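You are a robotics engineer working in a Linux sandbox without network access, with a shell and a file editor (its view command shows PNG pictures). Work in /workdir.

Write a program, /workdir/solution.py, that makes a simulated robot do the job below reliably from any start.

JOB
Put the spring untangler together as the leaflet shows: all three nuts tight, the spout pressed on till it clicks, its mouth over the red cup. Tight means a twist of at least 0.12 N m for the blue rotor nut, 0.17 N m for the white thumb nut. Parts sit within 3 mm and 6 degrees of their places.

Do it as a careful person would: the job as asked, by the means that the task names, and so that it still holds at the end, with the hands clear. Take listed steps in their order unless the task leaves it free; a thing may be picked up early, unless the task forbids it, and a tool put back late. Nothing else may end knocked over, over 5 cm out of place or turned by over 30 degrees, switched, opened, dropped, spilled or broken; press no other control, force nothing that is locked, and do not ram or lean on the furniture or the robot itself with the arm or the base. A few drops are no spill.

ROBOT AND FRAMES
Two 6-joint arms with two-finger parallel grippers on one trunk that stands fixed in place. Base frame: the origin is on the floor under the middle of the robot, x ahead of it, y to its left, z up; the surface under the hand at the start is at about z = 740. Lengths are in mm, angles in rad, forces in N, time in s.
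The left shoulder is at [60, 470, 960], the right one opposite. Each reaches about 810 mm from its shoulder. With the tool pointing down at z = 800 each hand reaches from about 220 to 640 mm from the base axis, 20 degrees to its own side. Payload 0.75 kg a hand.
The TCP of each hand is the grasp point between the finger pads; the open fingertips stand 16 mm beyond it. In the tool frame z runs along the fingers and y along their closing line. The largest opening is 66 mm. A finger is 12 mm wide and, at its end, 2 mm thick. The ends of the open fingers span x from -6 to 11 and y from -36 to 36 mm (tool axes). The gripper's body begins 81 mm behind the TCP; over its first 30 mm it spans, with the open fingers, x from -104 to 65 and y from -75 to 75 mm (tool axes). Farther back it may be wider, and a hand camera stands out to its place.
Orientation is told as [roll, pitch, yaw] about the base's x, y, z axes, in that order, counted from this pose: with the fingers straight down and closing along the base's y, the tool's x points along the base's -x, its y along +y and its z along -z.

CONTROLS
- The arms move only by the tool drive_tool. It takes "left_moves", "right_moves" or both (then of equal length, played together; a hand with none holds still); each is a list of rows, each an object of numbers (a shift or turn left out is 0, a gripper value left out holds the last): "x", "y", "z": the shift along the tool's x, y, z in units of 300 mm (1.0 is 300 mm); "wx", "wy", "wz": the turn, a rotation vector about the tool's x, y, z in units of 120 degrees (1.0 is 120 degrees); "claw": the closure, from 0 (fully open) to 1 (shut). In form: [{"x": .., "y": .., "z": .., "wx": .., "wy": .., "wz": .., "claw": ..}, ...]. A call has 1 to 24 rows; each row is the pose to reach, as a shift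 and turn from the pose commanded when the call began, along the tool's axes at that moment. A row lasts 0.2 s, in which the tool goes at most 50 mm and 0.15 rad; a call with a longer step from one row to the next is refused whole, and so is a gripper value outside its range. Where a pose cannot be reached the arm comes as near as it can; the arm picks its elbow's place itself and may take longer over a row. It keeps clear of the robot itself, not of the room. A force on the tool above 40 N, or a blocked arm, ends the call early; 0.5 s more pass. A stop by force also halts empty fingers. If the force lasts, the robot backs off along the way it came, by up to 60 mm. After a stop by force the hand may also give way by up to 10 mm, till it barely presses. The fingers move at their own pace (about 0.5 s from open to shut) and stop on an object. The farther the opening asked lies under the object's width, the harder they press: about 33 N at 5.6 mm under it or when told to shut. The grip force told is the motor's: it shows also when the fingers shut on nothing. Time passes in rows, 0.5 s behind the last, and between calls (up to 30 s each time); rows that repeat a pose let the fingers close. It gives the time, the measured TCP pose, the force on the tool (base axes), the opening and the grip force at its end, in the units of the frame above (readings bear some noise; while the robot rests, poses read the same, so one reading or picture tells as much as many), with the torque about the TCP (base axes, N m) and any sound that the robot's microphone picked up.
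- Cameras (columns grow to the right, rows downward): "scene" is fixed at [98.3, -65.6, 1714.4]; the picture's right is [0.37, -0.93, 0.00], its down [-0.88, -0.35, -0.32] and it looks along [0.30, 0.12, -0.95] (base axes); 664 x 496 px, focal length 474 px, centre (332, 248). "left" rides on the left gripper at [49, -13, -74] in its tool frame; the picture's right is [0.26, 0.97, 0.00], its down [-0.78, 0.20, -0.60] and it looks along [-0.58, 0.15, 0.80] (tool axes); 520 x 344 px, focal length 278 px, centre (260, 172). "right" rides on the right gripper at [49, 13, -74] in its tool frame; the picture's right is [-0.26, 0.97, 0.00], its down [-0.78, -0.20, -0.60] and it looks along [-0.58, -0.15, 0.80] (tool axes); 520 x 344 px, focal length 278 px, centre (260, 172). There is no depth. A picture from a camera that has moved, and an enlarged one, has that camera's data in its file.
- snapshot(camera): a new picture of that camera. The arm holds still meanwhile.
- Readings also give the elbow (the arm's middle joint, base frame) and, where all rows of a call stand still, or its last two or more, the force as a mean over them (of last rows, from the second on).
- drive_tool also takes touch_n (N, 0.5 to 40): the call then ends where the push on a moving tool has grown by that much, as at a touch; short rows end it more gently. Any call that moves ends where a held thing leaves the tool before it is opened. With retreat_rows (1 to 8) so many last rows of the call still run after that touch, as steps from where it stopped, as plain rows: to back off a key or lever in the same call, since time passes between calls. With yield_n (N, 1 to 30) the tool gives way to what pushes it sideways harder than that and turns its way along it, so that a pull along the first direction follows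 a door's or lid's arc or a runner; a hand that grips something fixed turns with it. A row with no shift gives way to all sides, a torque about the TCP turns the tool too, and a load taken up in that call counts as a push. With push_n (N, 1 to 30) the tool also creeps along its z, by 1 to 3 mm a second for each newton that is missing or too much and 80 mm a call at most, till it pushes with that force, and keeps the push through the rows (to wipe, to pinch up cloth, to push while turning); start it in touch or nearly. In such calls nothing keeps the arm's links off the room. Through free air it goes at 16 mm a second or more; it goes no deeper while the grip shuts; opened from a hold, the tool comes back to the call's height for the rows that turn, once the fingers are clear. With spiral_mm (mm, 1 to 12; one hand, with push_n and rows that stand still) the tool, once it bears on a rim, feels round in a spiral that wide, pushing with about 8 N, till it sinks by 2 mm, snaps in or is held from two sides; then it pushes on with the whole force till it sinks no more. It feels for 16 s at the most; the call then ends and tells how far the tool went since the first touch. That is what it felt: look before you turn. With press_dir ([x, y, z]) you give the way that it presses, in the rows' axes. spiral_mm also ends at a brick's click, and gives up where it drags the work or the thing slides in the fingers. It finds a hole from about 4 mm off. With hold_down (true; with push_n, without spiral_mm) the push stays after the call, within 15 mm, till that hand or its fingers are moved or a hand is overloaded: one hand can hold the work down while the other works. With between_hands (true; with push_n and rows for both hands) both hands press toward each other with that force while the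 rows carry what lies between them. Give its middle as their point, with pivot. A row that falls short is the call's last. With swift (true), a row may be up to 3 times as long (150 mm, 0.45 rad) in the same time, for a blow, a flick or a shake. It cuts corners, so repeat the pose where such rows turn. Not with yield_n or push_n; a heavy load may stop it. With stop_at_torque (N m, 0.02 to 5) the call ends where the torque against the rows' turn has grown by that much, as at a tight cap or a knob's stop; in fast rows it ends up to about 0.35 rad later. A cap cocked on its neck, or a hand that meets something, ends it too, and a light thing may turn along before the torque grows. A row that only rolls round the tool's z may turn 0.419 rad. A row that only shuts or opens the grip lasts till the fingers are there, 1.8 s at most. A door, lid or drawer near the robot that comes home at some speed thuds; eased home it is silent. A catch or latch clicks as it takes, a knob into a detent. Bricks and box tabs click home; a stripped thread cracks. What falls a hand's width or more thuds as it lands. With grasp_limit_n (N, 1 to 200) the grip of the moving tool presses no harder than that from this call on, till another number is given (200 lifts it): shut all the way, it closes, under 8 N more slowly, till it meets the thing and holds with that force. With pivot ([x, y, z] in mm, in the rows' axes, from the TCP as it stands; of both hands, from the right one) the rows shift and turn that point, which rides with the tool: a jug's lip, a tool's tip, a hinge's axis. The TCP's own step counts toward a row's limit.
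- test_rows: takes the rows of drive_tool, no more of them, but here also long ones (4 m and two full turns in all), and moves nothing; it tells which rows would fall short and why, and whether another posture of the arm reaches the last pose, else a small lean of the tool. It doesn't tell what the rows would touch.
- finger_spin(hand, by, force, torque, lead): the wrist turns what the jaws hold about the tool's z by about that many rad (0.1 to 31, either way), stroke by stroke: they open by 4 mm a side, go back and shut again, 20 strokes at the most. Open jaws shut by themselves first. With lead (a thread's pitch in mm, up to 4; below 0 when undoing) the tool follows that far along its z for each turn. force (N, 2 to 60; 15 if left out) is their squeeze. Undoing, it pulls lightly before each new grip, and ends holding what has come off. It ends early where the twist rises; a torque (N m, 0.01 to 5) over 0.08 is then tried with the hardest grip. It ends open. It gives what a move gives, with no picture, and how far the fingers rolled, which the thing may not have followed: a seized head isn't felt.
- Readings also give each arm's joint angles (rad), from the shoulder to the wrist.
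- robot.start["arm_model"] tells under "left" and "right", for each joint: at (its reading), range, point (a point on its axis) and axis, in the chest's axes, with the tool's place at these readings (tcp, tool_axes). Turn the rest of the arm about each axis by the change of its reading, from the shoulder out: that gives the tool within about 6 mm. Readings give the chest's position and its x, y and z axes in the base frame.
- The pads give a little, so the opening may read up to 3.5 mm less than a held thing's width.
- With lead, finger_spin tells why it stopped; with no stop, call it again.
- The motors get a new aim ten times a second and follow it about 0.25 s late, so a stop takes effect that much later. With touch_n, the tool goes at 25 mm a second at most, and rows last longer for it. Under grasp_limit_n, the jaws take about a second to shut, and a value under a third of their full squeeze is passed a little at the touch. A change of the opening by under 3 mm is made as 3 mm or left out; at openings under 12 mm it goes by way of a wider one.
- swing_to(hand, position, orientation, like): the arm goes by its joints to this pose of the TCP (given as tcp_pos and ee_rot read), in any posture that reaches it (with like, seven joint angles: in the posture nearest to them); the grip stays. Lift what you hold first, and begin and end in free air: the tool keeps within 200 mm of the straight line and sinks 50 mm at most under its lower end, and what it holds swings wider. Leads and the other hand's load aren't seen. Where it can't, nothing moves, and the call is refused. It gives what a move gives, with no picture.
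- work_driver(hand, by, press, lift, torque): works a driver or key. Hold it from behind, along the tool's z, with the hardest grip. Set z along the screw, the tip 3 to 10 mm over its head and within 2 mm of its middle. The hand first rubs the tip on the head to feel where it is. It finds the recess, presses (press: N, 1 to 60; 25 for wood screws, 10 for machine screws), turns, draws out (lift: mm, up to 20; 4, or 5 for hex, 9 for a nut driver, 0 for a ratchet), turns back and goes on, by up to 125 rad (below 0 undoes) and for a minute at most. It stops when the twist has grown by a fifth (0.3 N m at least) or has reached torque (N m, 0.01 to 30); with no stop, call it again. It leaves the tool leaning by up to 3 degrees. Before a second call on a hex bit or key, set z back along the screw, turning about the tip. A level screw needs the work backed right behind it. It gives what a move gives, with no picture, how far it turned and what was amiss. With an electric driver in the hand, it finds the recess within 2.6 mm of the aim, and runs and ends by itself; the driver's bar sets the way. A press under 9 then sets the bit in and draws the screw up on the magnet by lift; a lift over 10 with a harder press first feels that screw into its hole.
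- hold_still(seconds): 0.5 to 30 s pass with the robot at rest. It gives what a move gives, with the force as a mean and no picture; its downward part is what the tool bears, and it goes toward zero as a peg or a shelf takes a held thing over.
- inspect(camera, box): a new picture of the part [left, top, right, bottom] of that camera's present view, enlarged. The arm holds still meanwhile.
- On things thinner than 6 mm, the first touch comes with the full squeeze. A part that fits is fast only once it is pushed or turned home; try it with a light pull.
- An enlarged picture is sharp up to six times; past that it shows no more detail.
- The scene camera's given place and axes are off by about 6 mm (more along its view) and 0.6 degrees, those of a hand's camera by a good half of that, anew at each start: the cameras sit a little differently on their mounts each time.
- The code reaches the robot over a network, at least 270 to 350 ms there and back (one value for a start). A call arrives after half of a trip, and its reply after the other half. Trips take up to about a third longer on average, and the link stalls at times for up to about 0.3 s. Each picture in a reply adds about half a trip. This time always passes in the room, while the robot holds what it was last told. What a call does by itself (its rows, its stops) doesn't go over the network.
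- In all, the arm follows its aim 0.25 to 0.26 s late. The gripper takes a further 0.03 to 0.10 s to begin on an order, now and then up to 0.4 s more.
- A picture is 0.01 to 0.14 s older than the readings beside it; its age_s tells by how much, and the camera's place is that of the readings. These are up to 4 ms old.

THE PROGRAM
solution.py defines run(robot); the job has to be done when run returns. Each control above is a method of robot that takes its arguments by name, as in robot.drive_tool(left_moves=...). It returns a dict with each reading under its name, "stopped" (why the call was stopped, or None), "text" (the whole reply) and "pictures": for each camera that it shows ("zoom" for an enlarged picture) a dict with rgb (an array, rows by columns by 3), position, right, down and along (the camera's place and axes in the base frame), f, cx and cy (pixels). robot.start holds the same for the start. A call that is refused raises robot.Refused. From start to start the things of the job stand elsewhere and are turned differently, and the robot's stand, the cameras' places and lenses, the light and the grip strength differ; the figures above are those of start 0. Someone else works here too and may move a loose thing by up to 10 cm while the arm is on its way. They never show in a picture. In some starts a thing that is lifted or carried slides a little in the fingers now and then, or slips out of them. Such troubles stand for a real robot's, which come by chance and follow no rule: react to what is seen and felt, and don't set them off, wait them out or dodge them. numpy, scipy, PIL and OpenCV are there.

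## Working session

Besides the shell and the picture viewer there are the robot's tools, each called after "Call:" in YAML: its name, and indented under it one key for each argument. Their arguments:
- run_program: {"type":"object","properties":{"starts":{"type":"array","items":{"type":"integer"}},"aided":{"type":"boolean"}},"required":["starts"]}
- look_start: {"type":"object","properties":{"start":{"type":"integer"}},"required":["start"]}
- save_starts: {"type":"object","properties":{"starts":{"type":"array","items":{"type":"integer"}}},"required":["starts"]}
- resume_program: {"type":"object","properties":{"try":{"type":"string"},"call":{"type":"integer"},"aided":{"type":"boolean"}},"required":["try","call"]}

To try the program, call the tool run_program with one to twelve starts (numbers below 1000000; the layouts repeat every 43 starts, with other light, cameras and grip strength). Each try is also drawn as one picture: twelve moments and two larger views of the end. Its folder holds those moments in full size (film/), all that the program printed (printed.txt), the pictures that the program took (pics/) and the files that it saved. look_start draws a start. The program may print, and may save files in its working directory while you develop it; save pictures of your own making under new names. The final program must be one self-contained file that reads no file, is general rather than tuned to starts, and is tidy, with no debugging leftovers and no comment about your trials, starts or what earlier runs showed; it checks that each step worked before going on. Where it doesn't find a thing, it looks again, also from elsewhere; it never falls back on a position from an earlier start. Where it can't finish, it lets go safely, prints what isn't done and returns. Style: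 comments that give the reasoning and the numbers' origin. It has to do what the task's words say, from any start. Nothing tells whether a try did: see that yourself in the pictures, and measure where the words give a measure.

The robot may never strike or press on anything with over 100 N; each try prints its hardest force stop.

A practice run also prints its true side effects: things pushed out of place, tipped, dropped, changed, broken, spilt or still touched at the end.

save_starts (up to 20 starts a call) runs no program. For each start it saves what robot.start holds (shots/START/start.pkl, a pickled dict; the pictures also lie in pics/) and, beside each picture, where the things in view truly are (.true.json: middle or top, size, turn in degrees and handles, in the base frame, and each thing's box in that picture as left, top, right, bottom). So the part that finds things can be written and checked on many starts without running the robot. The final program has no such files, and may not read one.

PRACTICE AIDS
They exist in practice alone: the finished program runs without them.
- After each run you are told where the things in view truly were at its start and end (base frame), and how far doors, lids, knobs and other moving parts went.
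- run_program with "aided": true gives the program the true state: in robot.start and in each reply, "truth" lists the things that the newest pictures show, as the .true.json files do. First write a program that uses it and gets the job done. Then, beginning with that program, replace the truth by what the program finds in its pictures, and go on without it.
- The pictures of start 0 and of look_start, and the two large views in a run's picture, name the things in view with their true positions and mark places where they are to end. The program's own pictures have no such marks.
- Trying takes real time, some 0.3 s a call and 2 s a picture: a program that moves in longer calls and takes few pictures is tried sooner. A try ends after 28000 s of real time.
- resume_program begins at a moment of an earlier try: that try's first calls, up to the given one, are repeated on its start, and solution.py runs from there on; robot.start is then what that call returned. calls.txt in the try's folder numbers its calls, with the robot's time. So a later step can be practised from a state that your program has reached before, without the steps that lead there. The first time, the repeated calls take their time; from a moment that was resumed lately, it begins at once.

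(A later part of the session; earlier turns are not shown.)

View /workdir/runs/044_start200/film.png

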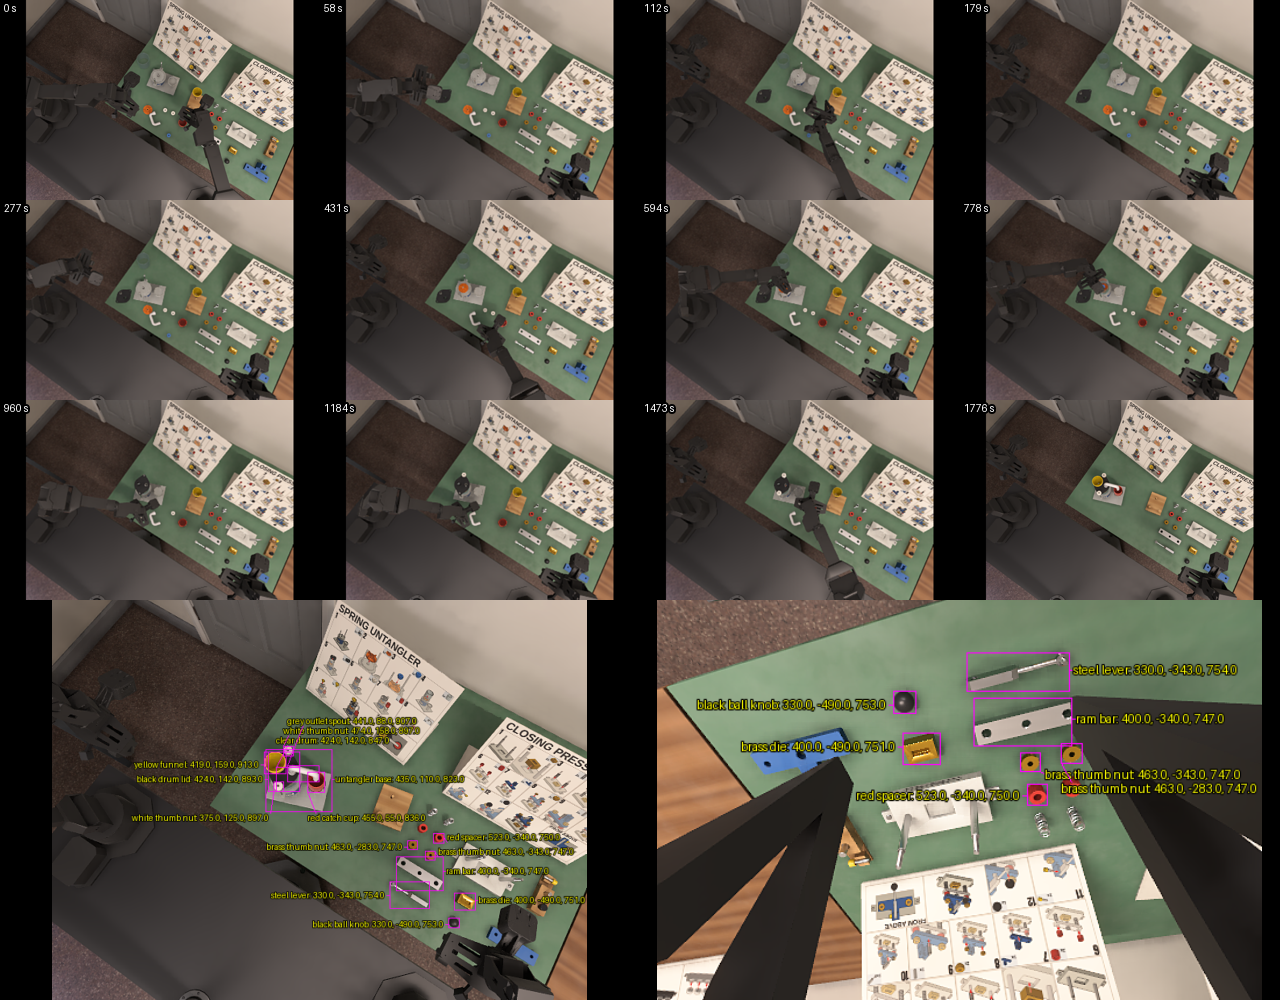

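Call:
run_program:
  starts: [32,33,34,35,36,37,38,39,40,41,42]

```text
start 32: the program ran to its end; ended at 1882 s after 1062 calls; force stops 0; side effects: none; picture: runs/045_start32/film.png
truly, at the start (base frame, mm): untangler base middle [544.0, 16.0, 823.0], turned 177.0 degrees; orange rotor middle [373.0, -5.0, 748.0], turned 175.0 degrees; clear drum middle [598.0, 162.0, 775.0], turned 125.0 degrees; black drum lid middle [394.0, 203.0, 751.0], turned -93.0 degrees; red catch cup middle [424.0, -110.0, 764.0], turned -119.0 degrees; yellow funnel middle [395.0, -279.0, 766.0], turned -167.0 degrees; blue rotor nut middle [336.0, -84.0, 747.0], turned 49.0 degrees; white thumb nut middle [498.0, 152.0, 747.0], turned 30.0 degrees; white thumb nut middle [363.0, 61.0, 747.0], turned -171.0 degrees; grey outlet spout middle [322.0, -124.0, 758.0], turned -112.0 degrees
truly, at the end (base frame, mm): untangler base middle [361.0, 127.0, 823.0], turned -178.0 degrees; orange rotor middle [395.0, 128.0, 829.0], turned -176.0 degrees; clear drum middle [395.0, 129.0, 847.0], turned 130.0 degrees; black drum lid middle [396.0, 128.0, 893.0], turned -178.0 degrees; red catch cup middle [303.0, 124.0, 836.0], turned -102.0 degrees; yellow funnel middle [414.0, 129.0, 913.0], turned -30.0 degrees; white thumb nut middle [394.0, 180.0, 897.0], turned -102.0 degrees; white thumb nut middle [397.0, 77.0, 897.0], turned -177.0 degrees; grey outlet spout middle [340.0, 127.0, 907.0], turned -179.0 degrees; steel lever middle [330.0, -393.0, 754.0], turned -180.0 degrees; black ball knob middle [330.0, -540.0, 753.0], turned -90.0 degrees; ram bar middle [400.0, -390.0, 747.0], turned -90.0 degrees; brass die middle [400.0, -540.0, 751.0], turned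 -90.0 degrees; brass thumb nut middle [463.0, -393.0, 747.0], turned -90.0 degrees; brass thumb nut middle [463.0, -333.0, 747.0], turned -90.0 degrees; red spacer middle [523.0, -390.0, 750.0], turned -90.0 degrees
calibrate the cameras on the base
calibrated on 1 + 16 + 16 views, which miss by 0.9 to 11.2 standard deviations
find the parts
draw the base into reach
  moving the rotor with the right hand
  moving the rotor with the right hand
  moving the white nut with the left hand
  drawing the base by [-178.   61.] mm with the left hand
  moving the lid with the left hand
  drawing the base by [-4. 20.] mm with the left hand
put the rotor on
screw the blue nut tight
  moving the spout with the right hand
  moving the blue nut with the right hand
put the drum on
put the lid on
run the first white nut down
screw the second white nut tight
  moving the white nut with the left hand
screw the first white nut tight
put the cup in its dish
press the spout on
  passing the spout to the left hand
put the funnel in its socket
look the work over
All steps are done.

start 33: the program ran to its end; ended at 2996 s after 2004 calls; force stops 0; side effects: none; picture: runs/045_start33/film.png
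truly, at the start (base frame, mm): untangler base middle [536.0, 8.0, 823.0], turned -81.0 degrees; orange rotor middle [383.0, 69.0, 748.0], turned -178.0 degrees; clear drum middle [566.0, 237.0, 775.0], turned 151.0 degrees; black drum lid middle [368.0, 175.0, 751.0], turned -70.0 degrees; red catch cup middle [311.0, -205.0, 764.0], turned 156.0 degrees; yellow funnel middle [579.0, -237.0, 778.0], turned 35.0 degrees; blue rotor nut middle [324.0, -21.0, 747.0], turned 24.0 degrees; white thumb nut middle [381.0, -61.0, 747.0], turned -148.0 degrees; white thumb nut middle [403.0, -177.0, 747.0], turned 42.0 degrees; grey outlet spout middle [389.0, -83.0, 759.0], turned -51.0 degrees; peg board middle [533.0, -227.0, 759.0], turned -72.0 degrees; brass thumb nut middle [463.0, -333.0, 747.0], turned -90.0 degrees; ram bar middle [400.0, -390.0, 747.0], turned -90.0 degrees; steel lever middle [330.0, -393.0, 754.0], turned 180.0 degrees; red spacer middle [523.0, -335.0, 750.0], turned -90.0 degrees; brass thumb nut middle [463.0, -393.0, 747.0], turned -90.0 degrees
truly, at the end (base frame, mm): untangler base middle [416.0, 105.0, 823.0], turned -73.0 degrees; orange rotor middle [406.0, 137.0, 829.0], turned -13.0 degrees; clear drum middle [406.0, 138.0, 847.0], turned -165.0 degrees; black drum lid middle [407.0, 137.0, 893.0], turned -73.0 degrees; red catch cup middle [434.0, 50.0, 836.0], turned -24.0 degrees; yellow funnel middle [402.0, 154.0, 913.0], turned 18.0 degrees; blue rotor nut middle [406.0, 137.0, 844.0], turned 57.0 degrees; white thumb nut middle [357.0, 122.0, 897.0], turned -107.0 degrees; white thumb nut middle [456.0, 152.0, 897.0], turned -25.0 degrees; grey outlet spout middle [423.0, 83.0, 907.0], turned -74.0 degrees; steel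 lever middle [330.0, -393.0, 754.0], turned 180.0 degrees; ram bar middle [400.0, -390.0, 747.0], turned -90.0 degrees; black ball knob middle [330.0, -540.0, 753.0], turned -90.0 degrees; brass die middle [400.0, -540.0, 751.0], turned -90.0 degrees; brass thumb nut middle [463.0, -393.0, 747.0], turned -90.0 degrees; brass thumb nut middle [463.0, -333.0, 747.0], turned -90.0 degrees
calibrate the cameras on the base
calibrated on 1 + 16 + 16 views, which miss by 0.9 to 2.9 standard deviations
find the parts
  the white nut doesn't show yet
draw the base into reach
  moving the rotor with the left hand
  moving the lid with the left hand
  the lid has slipped out of the fingers
  moving the lid with the left hand
  drawing the base by [-127.   98.] mm with the left hand
put the rotor on
screw the blue nut tight
put the drum on
put the lid on
run the first white nut down
  moving the white nut with the right hand
screw the second white nut tight
  the white nut is nowhere to be seen
  moving the white nut with the left hand
  the white nut isn't where it was
  the white nut is nowhere to be seen
  no hand can get at the white nut
  moving the spout with the right hand
  moving the white nut with the right hand
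  the white nut isn't where it was
  moving the white nut with the right hand
screw the first white nut tight
put the cup in its dish
press the spout on
  passing the spout to the left hand
put the funnel in its socket
look the work over
All steps are done.

start 34: the program ran to its end; ended at 1728 s after 1119 calls; force stops 0; side effects: none; picture: runs/045_start34/film.png
truly, at the start (base frame, mm): untangler base middle [510.0, 36.0, 823.0], turned -90.0 degrees; orange rotor middle [370.0, 124.0, 748.0], turned -40.0 degrees; clear drum middle [598.0, 240.0, 775.0], turned 60.0 degrees; black drum lid middle [375.0, 248.0, 751.0], turned 65.0 degrees; red catch cup middle [343.0, -158.0, 764.0], turned 47.0 degrees; yellow funnel middle [405.0, -21.0, 766.0], turned -2.0 degrees; blue rotor nut middle [362.0, 47.0, 747.0], turned -160.0 degrees; white thumb nut middle [409.0, 52.0, 747.0], turned -14.0 degrees; white thumb nut middle [272.0, -23.0, 747.0], turned 2.0 degrees; grey outlet spout middle [617.0, 76.0, 749.0], turned -49.0 degrees; peg board middle [535.0, -151.0, 759.0], turned -90.0 degrees; ram bar middle [400.0, -340.0, 747.0], turned -90.0 degrees; steel lever middle [330.0, -343.0, 754.0], turned 180.0 degrees; red spacer middle [523.0, -285.0, 750.0], turned -90.0 degrees; brass thumb nut middle [463.0, -343.0, 747.0], turned -90.0 degrees; return spring middle [580.0, -285.0, 762.0], turned -90.0 degrees
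truly, at the end (base frame, mm): untangler base middle [446.0, 95.0, 823.0], turned -77.0 degrees; clear drum middle [440.0, 128.0, 847.0], turned 1.0 degrees; black drum lid middle [439.0, 128.0, 893.0], turned -77.0 degrees; red catch cup middle [459.0, 38.0, 836.0], turned -64.0 degrees; yellow funnel middle [321.0, 28.0, 758.0], turned 27.0 degrees; white thumb nut middle [490.0, 140.0, 897.0], turned -144.0 degrees; white thumb nut middle [388.0, 117.0, 897.0], turned 114.0 degrees; grey outlet spout middle [617.0, 76.0, 749.0], turned -49.0 degrees; steel lever middle [330.0, -343.0, 754.0], turned 180.0 degrees; black ball knob middle [330.0, -490.0, 753.0], turned -90.0 degrees; ram bar middle [400.0, -340.0, 747.0], turned -90.0 degrees; brass die middle [400.0, -490.0, 751.0], turned -90.0 degrees; brass thumb nut middle [463.0, -343.0, 747.0], turned -90.0 degrees; brass thumb nut middle [463.0, -283.0, 747.0], turned -90.0 degrees; red spacer middle [523.0, -340.0, 750.0], turned -90.0 degrees
calibrate the cameras on the base
calibrated on 1 + 16 + 16 views, which miss by 1.0 to 5.8 standard deviations
find the parts
draw the base into reach
  moving the rotor with the left hand
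  moving the white nut with the left hand
  moving the funnel with the right hand
  the funnel isn't where it was
  drawing the base by [-67.  60.] mm with the left hand
put the rotor on
screw the blue nut tight
put the drum on
put the lid on
  the lid has slipped out of the fingers
run the first white nut down
screw the second white nut tight
screw the first white nut tight
put the cup in its dish
press the spout on
  no hand can get at the spout
  no hand can get at the spout
  no hand can get at the spout
  no hand can get at the spout
  no hand can get at the spout
  no hand can get at the spout
Not done: press the spout on; put the funnel in its socket; look the work over

start 35: the program ran to its end; ended at 1623 s after 887 calls; force stops 0; side effects: none; picture: runs/045_start35/film.png
truly, at the start (base frame, mm): untangler base middle [462.0, 54.0, 823.0], turned -86.0 degrees; orange rotor middle [346.0, 86.0, 748.0], turned -176.0 degrees; clear drum middle [511.0, 215.0, 775.0], turned 95.0 degrees; black drum lid middle [295.0, 206.0, 751.0], turned -80.0 degrees; red catch cup middle [245.0, 18.0, 764.0], turned -158.0 degrees; yellow funnel middle [489.0, -131.0, 778.0], turned 159.0 degrees; blue rotor nut middle [565.0, 88.0, 747.0], turned -131.0 degrees; white thumb nut middle [237.0, 90.0, 747.0], turned 103.0 degrees; white thumb nut middle [389.0, -201.0, 747.0], turned -13.0 degrees; grey outlet spout middle [331.0, -35.0, 749.0], turned -52.0 degrees; peg board middle [489.0, -148.0, 759.0], turned -96.0 degrees; brass thumb nut middle [413.0, -283.0, 747.0], turned -90.0 degrees; red spacer middle [473.0, -285.0, 750.0], turned -90.0 degrees; ram bar middle [350.0, -340.0, 747.0], turned -90.0 degrees; return spring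 middle [530.0, -285.0, 762.0], turned -90.0 degrees; brass thumb nut middle [413.0, -343.0, 747.0], turned -90.0 degrees
truly, at the end (base frame, mm): untangler base middle [397.0, 97.0, 823.0], turned -72.0 degrees; orange rotor middle [386.0, 130.0, 829.0], turned -57.0 degrees; clear drum middle [386.0, 130.0, 847.0], turned 51.0 degrees; black drum lid middle [386.0, 129.0, 893.0], turned -72.0 degrees; red catch cup middle [416.0, 42.0, 836.0], turned -48.0 degrees; yellow funnel middle [380.0, 146.0, 913.0], turned 117.0 degrees; blue rotor nut middle [386.0, 130.0, 844.0], turned 97.0 degrees; white thumb nut middle [435.0, 146.0, 897.0], turned 115.0 degrees; white thumb nut middle [337.0, 113.0, 897.0], turned -116.0 degrees; grey outlet spout middle [403.0, 76.0, 907.0], turned -72.0 degrees; steel lever middle [280.0, -343.0, 754.0], turned -180.0 degrees; black ball knob middle [280.0, -490.0, 753.0], turned -90.0 degrees; ram bar middle [350.0, -340.0, 747.0], turned -90.0 degrees; brass die middle [350.0, -490.0, 751.0], turned -90.0 degrees; brass thumb nut middle [413.0, -343.0, 747.0], turned -90.0 degrees; brass thumb nut middle [413.0, -283.0, 747.0], turned -90.0 degrees
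calibrate the cameras on the base
calibrated on 1 + 16 + 15 views, which miss by 0.7 to 3.0 standard deviations
find the parts
draw the base into reach
  moving the rotor with the left hand
  moving the lid with the left hand
  drawing the base by [-67.  44.] mm with the left hand
put the rotor on
screw the blue nut tight
  moving the blue nut with the left hand
put the drum on
put the lid on
run the first white nut down
screw the second white nut tight
  moving the white nut with the right hand
screw the first white nut tight
put the cup in its dish
press the spout on
  passing the spout to the left hand
put the funnel in its socket
look the work over
All steps are done.

start 36: the program ran to its end; ended at 1669 s after 967 calls; force stops 0; side effects: none; picture: runs/045_start36/film.png
truly, at the start (base frame, mm): untangler base middle [502.0, 61.0, 823.0], turned 5.0 degrees; orange rotor middle [531.0, 214.0, 748.0], turned -167.0 degrees; clear drum middle [570.0, 305.0, 775.0], turned -8.0 degrees; black drum lid middle [354.0, 228.0, 751.0], turned 4.0 degrees; red catch cup middle [403.0, -103.0, 764.0], turned 87.0 degrees; yellow funnel middle [344.0, 19.0, 766.0], turned 34.0 degrees; blue rotor nut middle [615.0, 194.0, 747.0], turned 94.0 degrees; white thumb nut middle [386.0, -47.0, 747.0], turned 13.0 degrees; white thumb nut middle [321.0, -94.0, 747.0], turned 123.0 degrees; grey outlet spout middle [540.0, 212.0, 757.0], turned -19.0 degrees; peg board middle [535.0, -101.0, 759.0], turned -90.0 degrees; ram bar middle [400.0, -290.0, 747.0], turned -90.0 degrees; red spacer middle [523.0, -235.0, 750.0], turned -90.0 degrees; steel lever middle [330.0, -293.0, 754.0], turned -180.0 degrees; brass thumb nut middle [463.0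, -293.0, 747.0], turned -90.0 degrees; return spring middle [580.0, -235.0, 762.0], turned -90.0 degrees
truly, at the end (base frame, mm): untangler base middle [406.0, 87.0, 823.0], turned 12.0 degrees; orange rotor middle [373.0, 79.0, 829.0], turned -168.0 degrees; black drum lid middle [373.0, 79.0, 893.0], turned 12.0 degrees; red catch cup middle [463.0, 98.0, 836.0], turned 11.0 degrees; yellow funnel middle [356.0, 75.0, 913.0], turned 68.0 degrees; white thumb nut middle [362.0, 130.0, 897.0], turned 149.0 degrees; white thumb nut middle [384.0, 28.0, 897.0], turned 109.0 degrees; grey outlet spout middle [428.0, 91.0, 907.0], turned 13.0 degrees; black ball knob middle [330.0, -440.0, 753.0], turned -90.0 degrees; steel lever middle [330.0, -293.0, 754.0], turned -180.0 degrees; brass die middle [400.0, -440.0, 751.0], turned -90.0 degrees; ram bar middle [400.0, -290.0, 747.0], turned -90.0 degrees; brass thumb nut middle [463.0, -293.0, 747.0], turned -90.0 degrees; blue bridge middle [383.0, -610.0, 765.0], turned -90.0 degrees; brass thumb nut middle [463.0, -233.0, 747.0], turned -90.0 degrees
calibrate the cameras on the base
calibrated on 1 + 16 + 15 views, which miss by 1.0 to 2.1 standard deviations
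find the parts
draw the base into reach
  moving the funnel with the left hand
  drawing the base by [-94.  27.] mm with the left hand
put the rotor on
  moving the spout with the left hand
screw the blue nut tight
  moving the blue nut with the left hand
put the drum on
put the lid on
run the first white nut down
  moving the white nut with the right hand
screw the second white nut tight
  moving the white nut with the right hand
screw the first white nut tight
put the cup in its dish
press the spout on
  passing the spout to the left hand
put the funnel in its socket
look the work over
All steps are done.

start 37: the program ran to its end; ended at 1644 s after 968 calls; force stops 0; side effects: none; picture: runs/045_start37/film.png
truly, at the start (base frame, mm): untangler base middle [465.0, 111.0, 823.0], turned -90.0 degrees; orange rotor middle [349.0, 218.0, 748.0], turned -91.0 degrees; clear drum middle [590.0, 315.0, 775.0], turned -163.0 degrees; black drum lid middle [448.0, 286.0, 751.0], turned 5.0 degrees; red catch cup middle [312.0, 137.0, 764.0], turned 62.0 degrees; yellow funnel middle [660.0, -131.0, 766.0], turned -66.0 degrees; blue rotor nut middle [588.0, 81.0, 747.0], turned 83.0 degrees; white thumb nut middle [358.0, -95.0, 747.0], turned -45.0 degrees; white thumb nut middle [420.0, -59.0, 747.0], turned -118.0 degrees; grey outlet spout middle [552.0, -82.0, 758.0], turned 129.0 degrees; steel lever middle [330.0, -243.0, 754.0], turned 180.0 degrees; brass thumb nut middle [463.0, -183.0, 747.0], turned -90.0 degrees; ram bar middle [400.0, -240.0, 747.0], turned -90.0 degrees; brass thumb nut middle [463.0, -243.0, 747.0], turned -90.0 degrees; red spacer middle [523.0, -185.0, 750.0], turned -90.0 degrees; red spacer middle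 [523.0, -240.0, 750.0], turned -90.0 degrees
truly, at the end (base frame, mm): untangler base middle [422.0, 171.0, 823.0], turned -90.0 degrees; clear drum middle [421.0, 205.0, 847.0], turned -106.0 degrees; black drum lid middle [422.0, 205.0, 893.0], turned -90.0 degrees; red catch cup middle [423.0, 112.0, 836.0], turned -116.0 degrees; yellow funnel middle [421.0, 223.0, 913.0], turned 86.0 degrees; blue rotor nut middle [422.0, 205.0, 844.0], turned 8.0 degrees; white thumb nut middle [474.0, 206.0, 897.0], turned 151.0 degrees; white thumb nut middle [370.0, 205.0, 897.0], turned -76.0 degrees; grey outlet spout middle [422.0, 149.0, 907.0], turned -90.0 degrees; black ball knob middle [330.0, -390.0, 753.0], turned -90.0 degrees; brass die middle [400.0, -390.0, 751.0], turned -90.0 degrees; steel lever middle [330.0, -243.0, 754.0], turned 180.0 degrees; blue bridge middle [382.0, -560.0, 765.0], turned -90.0 degrees; ram bar middle [400.0, -240.0, 747.0], turned -90.0 degrees; brass thumb nut middle [463.0, -243.0, 747.0], turned -90.0 degrees
calibrate the cameras on the base
calibrated on 1 + 16 + 15 views, which miss by 0.8 to 2.3 standard deviations
find the parts
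draw the base into reach
  moving the rotor with the left hand
  moving the lid with the left hand
  drawing the base by [-34.  58.] mm with the left hand
put the rotor on
  the rotor isn't where it was
screw the blue nut tight
  moving the blue nut with the left hand
put the drum on
put the lid on
run the first white nut down
  moving the white nut with the right hand
screw the second white nut tight
  moving the white nut with the right hand
screw the first white nut tight
put the cup in its dish
press the spout on
  moving the spout with the right hand
  passing the spout to the left hand
put the funnel in its socket
  moving the funnel with the right hand
look the work over
All steps are done.

start 38: the program ran to its end; ended at 1651 s after 989 calls; force stops 0; side effects: none; picture: runs/045_start38/film.png
truly, at the start (base frame, mm): untangler base middle [504.0, 45.0, 823.0], turned -170.0 degrees; orange rotor middle [314.0, 157.0, 748.0], turned -110.0 degrees; clear drum middle [592.0, 187.0, 775.0], turned -7.0 degrees; black drum lid middle [419.0, 300.0, 751.0], turned 19.0 degrees; red catch cup middle [338.0, -76.0, 764.0], turned -79.0 degrees; yellow funnel middle [321.0, 41.0, 766.0], turned -87.0 degrees; blue rotor nut middle [412.0, -67.0, 747.0], turned -36.0 degrees; white thumb nut middle [405.0, -153.0, 747.0], turned 147.0 degrees; white thumb nut middle [272.0, -126.0, 747.0], turned 79.0 degrees; grey outlet spout middle [532.0, -130.0, 761.0], turned 134.0 degrees; brass thumb nut middle [463.0, -233.0, 747.0], turned -90.0 degrees; ram bar middle [400.0, -290.0, 747.0], turned -90.0 degrees; steel lever middle [330.0, -293.0, 754.0], turned 180.0 degrees; red spacer middle [523.0, -235.0, 750.0], turned -90.0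 degrees; peg board middle [578.0, -109.0, 759.0], turned -99.0 degrees; red spacer middle [523.0, -290.0, 750.0], turned -90.0 degrees
truly, at the end (base frame, mm): untangler base middle [359.0, 147.0, 823.0], turned 177.0 degrees; orange rotor middle [393.0, 145.0, 829.0], turned 177.0 degrees; clear drum middle [393.0, 145.0, 847.0], turned 6.0 degrees; black drum lid middle [393.0, 145.0, 893.0], turned 177.0 degrees; red catch cup middle [301.0, 150.0, 836.0], turned -67.0 degrees; yellow funnel middle [411.0, 143.0, 913.0], turned -60.0 degrees; blue rotor nut middle [393.0, 145.0, 844.0], turned 7.0 degrees; white thumb nut middle [396.0, 197.0, 897.0], turned 141.0 degrees; white thumb nut middle [390.0, 93.0, 897.0], turned 99.0 degrees; grey outlet spout middle [337.0, 148.0, 907.0], turned 176.0 degrees; black ball knob middle [330.0, -440.0, 753.0], turned -90.0 degrees; steel lever middle [330.0, -293.0, 754.0], turned 180.0 degrees; brass die middle [400.0, -440.0, 751.0], turned -90.0 degrees; ram bar middle [400.0, -290.0, 747.0], turned -90.0 degrees; brass thumb nut middle [463.0, -293.0, 747.0], turned -90.0 degrees; blue bridge middle [382.0, -610.0, 765.0], turned -90.0 degrees
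calibrate the cameras on the base
calibrated on 1 + 16 + 16 views, which miss by 0.7 to 2.9 standard deviations
find the parts
draw the base into reach
  moving the rotor with the left hand
  moving the funnel with the left hand
  drawing the base by [-140.   95.] mm with the left hand
put the rotor on
screw the blue nut tight
  moving the blue nut with the right hand
put the drum on
put the lid on
run the first white nut down
  moving the white nut with the right hand
screw the second white nut tight
  moving the white nut with the right hand
screw the first white nut tight
put the cup in its dish
press the spout on
  passing the spout to the left hand
put the funnel in its socket
look the work over
All steps are done.

start 39: the program ran to its end; ended at 1776 s after 1076 calls; force stops 0; side effects: none; picture: runs/045_start39/film.png
truly, at the start (base frame, mm): untangler base middle [491.0, -23.0, 823.0], turned -93.0 degrees; orange rotor middle [377.0, 70.0, 748.0], turned 100.0 degrees; clear drum middle [528.0, 240.0, 775.0], turned -125.0 degrees; black drum lid middle [382.0, 213.0, 751.0], turned 51.0 degrees; red catch cup middle [421.0, -159.0, 764.0], turned 3.0 degrees; yellow funnel middle [317.0, -28.0, 766.0], turned 36.0 degrees; blue rotor nut middle [593.0, 119.0, 747.0], turned 114.0 degrees; white thumb nut middle [350.0, -40.0, 747.0], turned 107.0 degrees; white thumb nut middle [335.0, -282.0, 747.0], turned -90.0 degrees; grey outlet spout middle [331.0, -136.0, 749.0], turned -144.0 degrees; peg board middle [535.0, -201.0, 759.0], turned -90.0 degrees; brass thumb nut middle [463.0, -333.0, 747.0], turned -90.0 degrees; ram bar middle [400.0, -390.0, 747.0], turned -90.0 degrees; steel lever middle [330.0, -393.0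, 754.0], turned -180.0 degrees; red spacer middle [523.0, -335.0, 750.0], turned -90.0 degrees; brass thumb nut middle [463.0, -393.0, 747.0], turned -90.0 degrees
truly, at the end (base frame, mm): untangler base middle [407.0, 119.0, 823.0], turned -90.0 degrees; orange rotor middle [407.0, 153.0, 829.0], turned 179.0 degrees; clear drum middle [407.0, 154.0, 847.0], turned -97.0 degrees; black drum lid middle [407.0, 153.0, 893.0], turned -90.0 degrees; red catch cup middle [406.0, 61.0, 836.0], turned -72.0 degrees; yellow funnel middle [407.0, 171.0, 913.0], turned 109.0 degrees; white thumb nut middle [459.0, 153.0, 897.0], turned 13.0 degrees; white thumb nut middle [355.0, 153.0, 897.0], turned 21.0 degrees; grey outlet spout middle [407.0, 97.0, 907.0], turned -90.0 degrees; steel lever middle [330.0, -393.0, 754.0], turned -180.0 degrees; black ball knob middle [330.0, -540.0, 753.0], turned -90.0 degrees; ram bar middle [400.0, -390.0, 747.0], turned -90.0 degrees; brass die middle [400.0, -540.0, 751.0], turned -90.0 degrees; brass thumb nut middle [463.0, -393.0, 747.0], turned -90.0 degrees; brass thumb nut middle [463.0, -333.0, 747.0], turned -90.0 degrees; red spacer middle [523.0, -390.0, 750.0], turned -90.0 degrees
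calibrate the cameras on the base
calibrated on 1 + 16 + 16 views, which miss by 0.9 to 2.8 standard deviations
find the parts
draw the base into reach
  moving the rotor with the left hand
  moving the funnel with the right hand
  moving the white nut with the right hand
  drawing the base by [-90.  80.] mm with the left hand
  moving the lid with the left hand
  drawing the base by [-12.  78.] mm with the left hand
put the rotor on
screw the blue nut tight
  moving the blue nut with the left hand
put the drum on
put the lid on
run the first white nut down
screw the second white nut tight
  moving the white nut with the right hand
screw the first white nut tight
put the cup in its dish
press the spout on
  passing the spout to the left hand
put the funnel in its socket
look the work over
All steps are done.

start 40: the program ran to its end; ended at 1739 s after 985 calls; force stops 0; side effects: none; picture: runs/045_start40/film.png
truly, at the start (base frame, mm): untangler base middle [527.0, -38.0, 823.0], turned 180.0 degrees; orange rotor middle [315.0, -5.0, 748.0], turned 102.0 degrees; clear drum middle [592.0, 115.0, 775.0], turned -79.0 degrees; black drum lid middle [422.0, 136.0, 751.0], turned -92.0 degrees; red catch cup middle [313.0, -195.0, 764.0], turned -173.0 degrees; yellow funnel middle [596.0, -306.0, 778.0], turned 76.0 degrees; blue rotor nut middle [422.0, -133.0, 747.0], turned 53.0 degrees; white thumb nut middle [570.0, -157.0, 747.0], turned 119.0 degrees; white thumb nut middle [323.0, -305.0, 747.0], turned -15.0 degrees; grey outlet spout middle [459.0, -309.0, 749.0], turned 99.0 degrees; brass thumb nut middle [463.0, -383.0, 747.0], turned -90.0 degrees; peg board middle [555.0, -268.0, 759.0], turned -86.0 degrees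; ram bar middle [400.0, -440.0, 747.0], turned -90.0 degrees; red spacer middle [523.0, -385.0, 750.0], turned -90.0 degrees; brass thumb nut middle [463.0, -443.0, 747.0], turned -90.0 degrees; steel lever middle [330.0, -443.0, 754.0], turned -180.0 degrees
truly, at the end (base frame, mm): untangler base middle [364.0, -153.0, 823.0], turned -170.0 degrees; orange rotor middle [397.0, -147.0, 829.0], turned 10.0 degrees; clear drum middle [397.0, -147.0, 847.0], turned -160.0 degrees; black drum lid middle [397.0, -147.0, 893.0], turned -170.0 degrees; red catch cup middle [307.0, -163.0, 836.0], turned 168.0 degrees; yellow funnel middle [415.0, -144.0, 913.0], turned 102.0 degrees; white thumb nut middle [388.0, -96.0, 897.0], turned -78.0 degrees; white thumb nut middle [406.0, -198.0, 897.0], turned -164.0 degrees; grey outlet spout middle [342.0, -157.0, 907.0], turned -170.0 degrees; steel lever middle [330.0, -443.0, 754.0], turned -180.0 degrees; ram bar middle [400.0, -440.0, 747.0], turned -90.0 degrees; black ball knob middle [330.0, -590.0, 753.0], turned -90.0 degrees; brass thumb nut middle [463.0, -383.0, 747.0], turned -90.0 degrees; brass thumb nut middle [463.0, -443.0, 747.0], turned -90.0 degrees; brass die middle [400.0, -590.0, 751.0], turned -90.0 degrees; red spacer middle [523.0, -385.0, 750.0], turned -90.0 degrees
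calibrate the cameras on the base
calibrated on 1 + 16 + 16 views, which miss by 1.2 to 4.0 standard deviations
find the parts
draw the base into reach
  moving the blue nut with the right hand
  moving the cup with the right hand
  moving the spout with the right hand
  drawing the base by [-161. -106.] mm with the right hand
  drawing the base by [-128.  -87.] mm with the right hand
put the rotor on
screw the blue nut tight
put the drum on
  moving the drum with the left hand
put the lid on
run the first white nut down
screw the second white nut tight
  moving the white nut with the right hand
screw the first white nut tight
put the cup in its dish
press the spout on
  passing the spout to the right hand
put the funnel in its socket
look the work over
All steps are done.

start 41: the program ran to its end; ended at 1039 s after 699 calls; force stops 0; side effects: none; picture: runs/045_start41/film.png
truly, at the start (base frame, mm): untangler base middle [452.0, 146.0, 823.0], turned -105.0 degrees; orange rotor middle [271.0, 214.0, 748.0], turned -87.0 degrees; clear drum middle [491.0, 330.0, 775.0], turned 129.0 degrees; black drum lid middle [350.0, 331.0, 751.0], turned -86.0 degrees; red catch cup middle [359.0, -116.0, 764.0], turned -142.0 degrees; yellow funnel middle [538.0, -41.0, 778.0], turned 52.0 degrees; blue rotor nut middle [278.0, 15.0, 747.0], turned 116.0 degrees; white thumb nut middle [355.0, -22.0, 747.0], turned 135.0 degrees; white thumb nut middle [571.0, 167.0, 747.0], turned -154.0 degrees; grey outlet spout middle [322.0, 89.0, 749.0], turned 117.0 degrees; peg board middle [490.0, -35.0, 759.0], turned -92.0 degrees; brass thumb nut middle [413.0, -183.0, 747.0], turned -90.0 degrees; red spacer middle [473.0, -185.0, 750.0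], turned -90.0 degrees; ram bar middle [350.0, -240.0, 747.0], turned -90.0 degrees; brass thumb nut middle [413.0, -243.0, 747.0], turned -90.0 degrees; return spring middle [530.0, -185.0, 762.0], turned -90.0 degrees
truly, at the end (base frame, mm): untangler base middle [452.0, 147.0, 823.0], turned -104.0 degrees; orange rotor middle [460.0, 179.0, 829.0], turned 165.0 degrees; clear drum middle [460.0, 180.0, 847.0], turned 85.0 degrees; black drum lid middle [460.0, 179.0, 893.0], turned -105.0 degrees; red catch cup middle [359.0, -116.0, 764.0], turned -142.0 degrees; yellow funnel middle [538.0, -41.0, 778.0], turned 52.0 degrees; white thumb nut middle [511.0, 166.0, 898.0], turned -70.0 degrees; grey outlet spout middle [322.0, 89.0, 749.0], turned 117.0 degrees; black ball knob middle [280.0, -390.0, 753.0], turned -90.0 degrees; brass die middle [350.0, -390.0, 751.0], turned -90.0 degrees; steel lever middle [280.0, -243.0, 754.0], turned 180.0 degrees; blue bridge middle [332.0, -560.0, 765.0], turned -90.0 degrees; ram bar middle [350.0, -240.0, 747.0], turned -90.0 degrees; brass thumb nut middle [413.0, -243.0, 747.0], turned -90.0 degrees
calibrate the cameras on the base
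calibrated on 1 + 16 + 16 views, which miss by 0.8 to 6.8 standard deviations
find the parts
draw the base into reach
put the rotor on
screw the blue nut tight
put the drum on
put the lid on
run the first white nut down
screw the second white nut tight
  no hand can get at the white nut
  no hand can get at the white nut
  no hand can get at the white nut
  no hand can get at the white nut
  no hand can get at the white nut
  no hand can get at the white nut
Not done: screw the second white nut tight; screw the first white nut tight; put the cup in its dish; press the spout on; put the funnel in its socket; look the work over

start 42: the program ran to its end; ended at 1822 s after 1035 calls; force stops 0; side effects: none; picture: runs/045_start42/film.png
truly, at the start (base frame, mm): untangler base middle [504.0, -17.0, 823.0], turned -91.0 degrees; orange rotor middle [317.0, 57.0, 748.0], turned -112.0 degrees; clear drum middle [543.0, 164.0, 775.0], turned -59.0 degrees; black drum lid middle [397.0, 185.0, 751.0], turned 76.0 degrees; red catch cup middle [414.0, -218.0, 764.0], turned -139.0 degrees; yellow funnel middle [314.0, -42.0, 766.0], turned 153.0 degrees; blue rotor nut middle [294.0, -143.0, 747.0], turned -33.0 degrees; white thumb nut middle [361.0, -48.0, 747.0], turned 77.0 degrees; white thumb nut middle [397.0, 28.0, 747.0], turned -47.0 degrees; grey outlet spout middle [381.0, 83.0, 749.0], turned -131.0 degrees; peg board middle [535.0, -201.0, 759.0], turned -90.0 degrees; brass thumb nut middle [463.0, -333.0, 747.0], turned -90.0 degrees; leaflet middle [750.0, 28.0, 873.0], turned -96.0 degrees; steel lever middle [330.0, -393.0, 754.0], turned 180.0 degrees; ram bar middle [400.0, -390.0, 747.0], turned -90.0 degrees; red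 spacer middle [523.0, -335.0, 750.0], turned -90.0 degrees
truly, at the end (base frame, mm): untangler base middle [435.0, 114.0, 823.0], turned -60.0 degrees; orange rotor middle [418.0, 144.0, 829.0], turned -75.0 degrees; clear drum middle [418.0, 144.0, 847.0], turned -71.0 degrees; black drum lid middle [418.0, 143.0, 893.0], turned -60.0 degrees; red catch cup middle [463.0, 64.0, 836.0], turned 156.0 degrees; yellow funnel middle [410.0, 159.0, 913.0], turned 168.0 degrees; white thumb nut middle [373.0, 118.0, 897.0], turned 30.0 degrees; white thumb nut middle [463.0, 170.0, 897.0], turned -122.0 degrees; grey outlet spout middle [446.0, 95.0, 907.0], turned -61.0 degrees; steel lever middle [330.0, -393.0, 754.0], turned 180.0 degrees; black ball knob middle [330.0, -540.0, 753.0], turned -90.0 degrees; ram bar middle [400.0, -390.0, 747.0], turned -90.0 degrees; brass die middle [400.0, -540.0, 751.0], turned -90.0 degrees; brass thumb nut middle [463.0, -393.0, 747.0], turned -90.0 degrees; brass thumb nut middle [463.0, -333.0, 747.0], turned -90.0 degrees; red spacer middle [523.0, -390.0, 750.0], turned -90.0 degrees
calibrate the cameras on the base
calibrated on 1 + 16 + 14 views, which miss by 1.0 to 2.2 standard deviations
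find the parts
draw the base into reach
  moving the drum with the left hand
  moving the lid with the left hand
  moving the white nut with the left hand
  moving the spout with the right hand
  drawing the base by [-91. 132.] mm with the left hand
put the rotor on
screw the blue nut tight
  moving the blue nut with the right hand
put the drum on
put the lid on
run the first white nut down
screw the second white nut tight
  moving the white nut with the right hand
screw the first white nut tight
put the cup in its dish
  the cup has slipped out of the fingers
  moving the cup with the right hand
press the spout on
  passing the spout to the left hand
put the funnel in its socket
look the work over
All steps are done.
```

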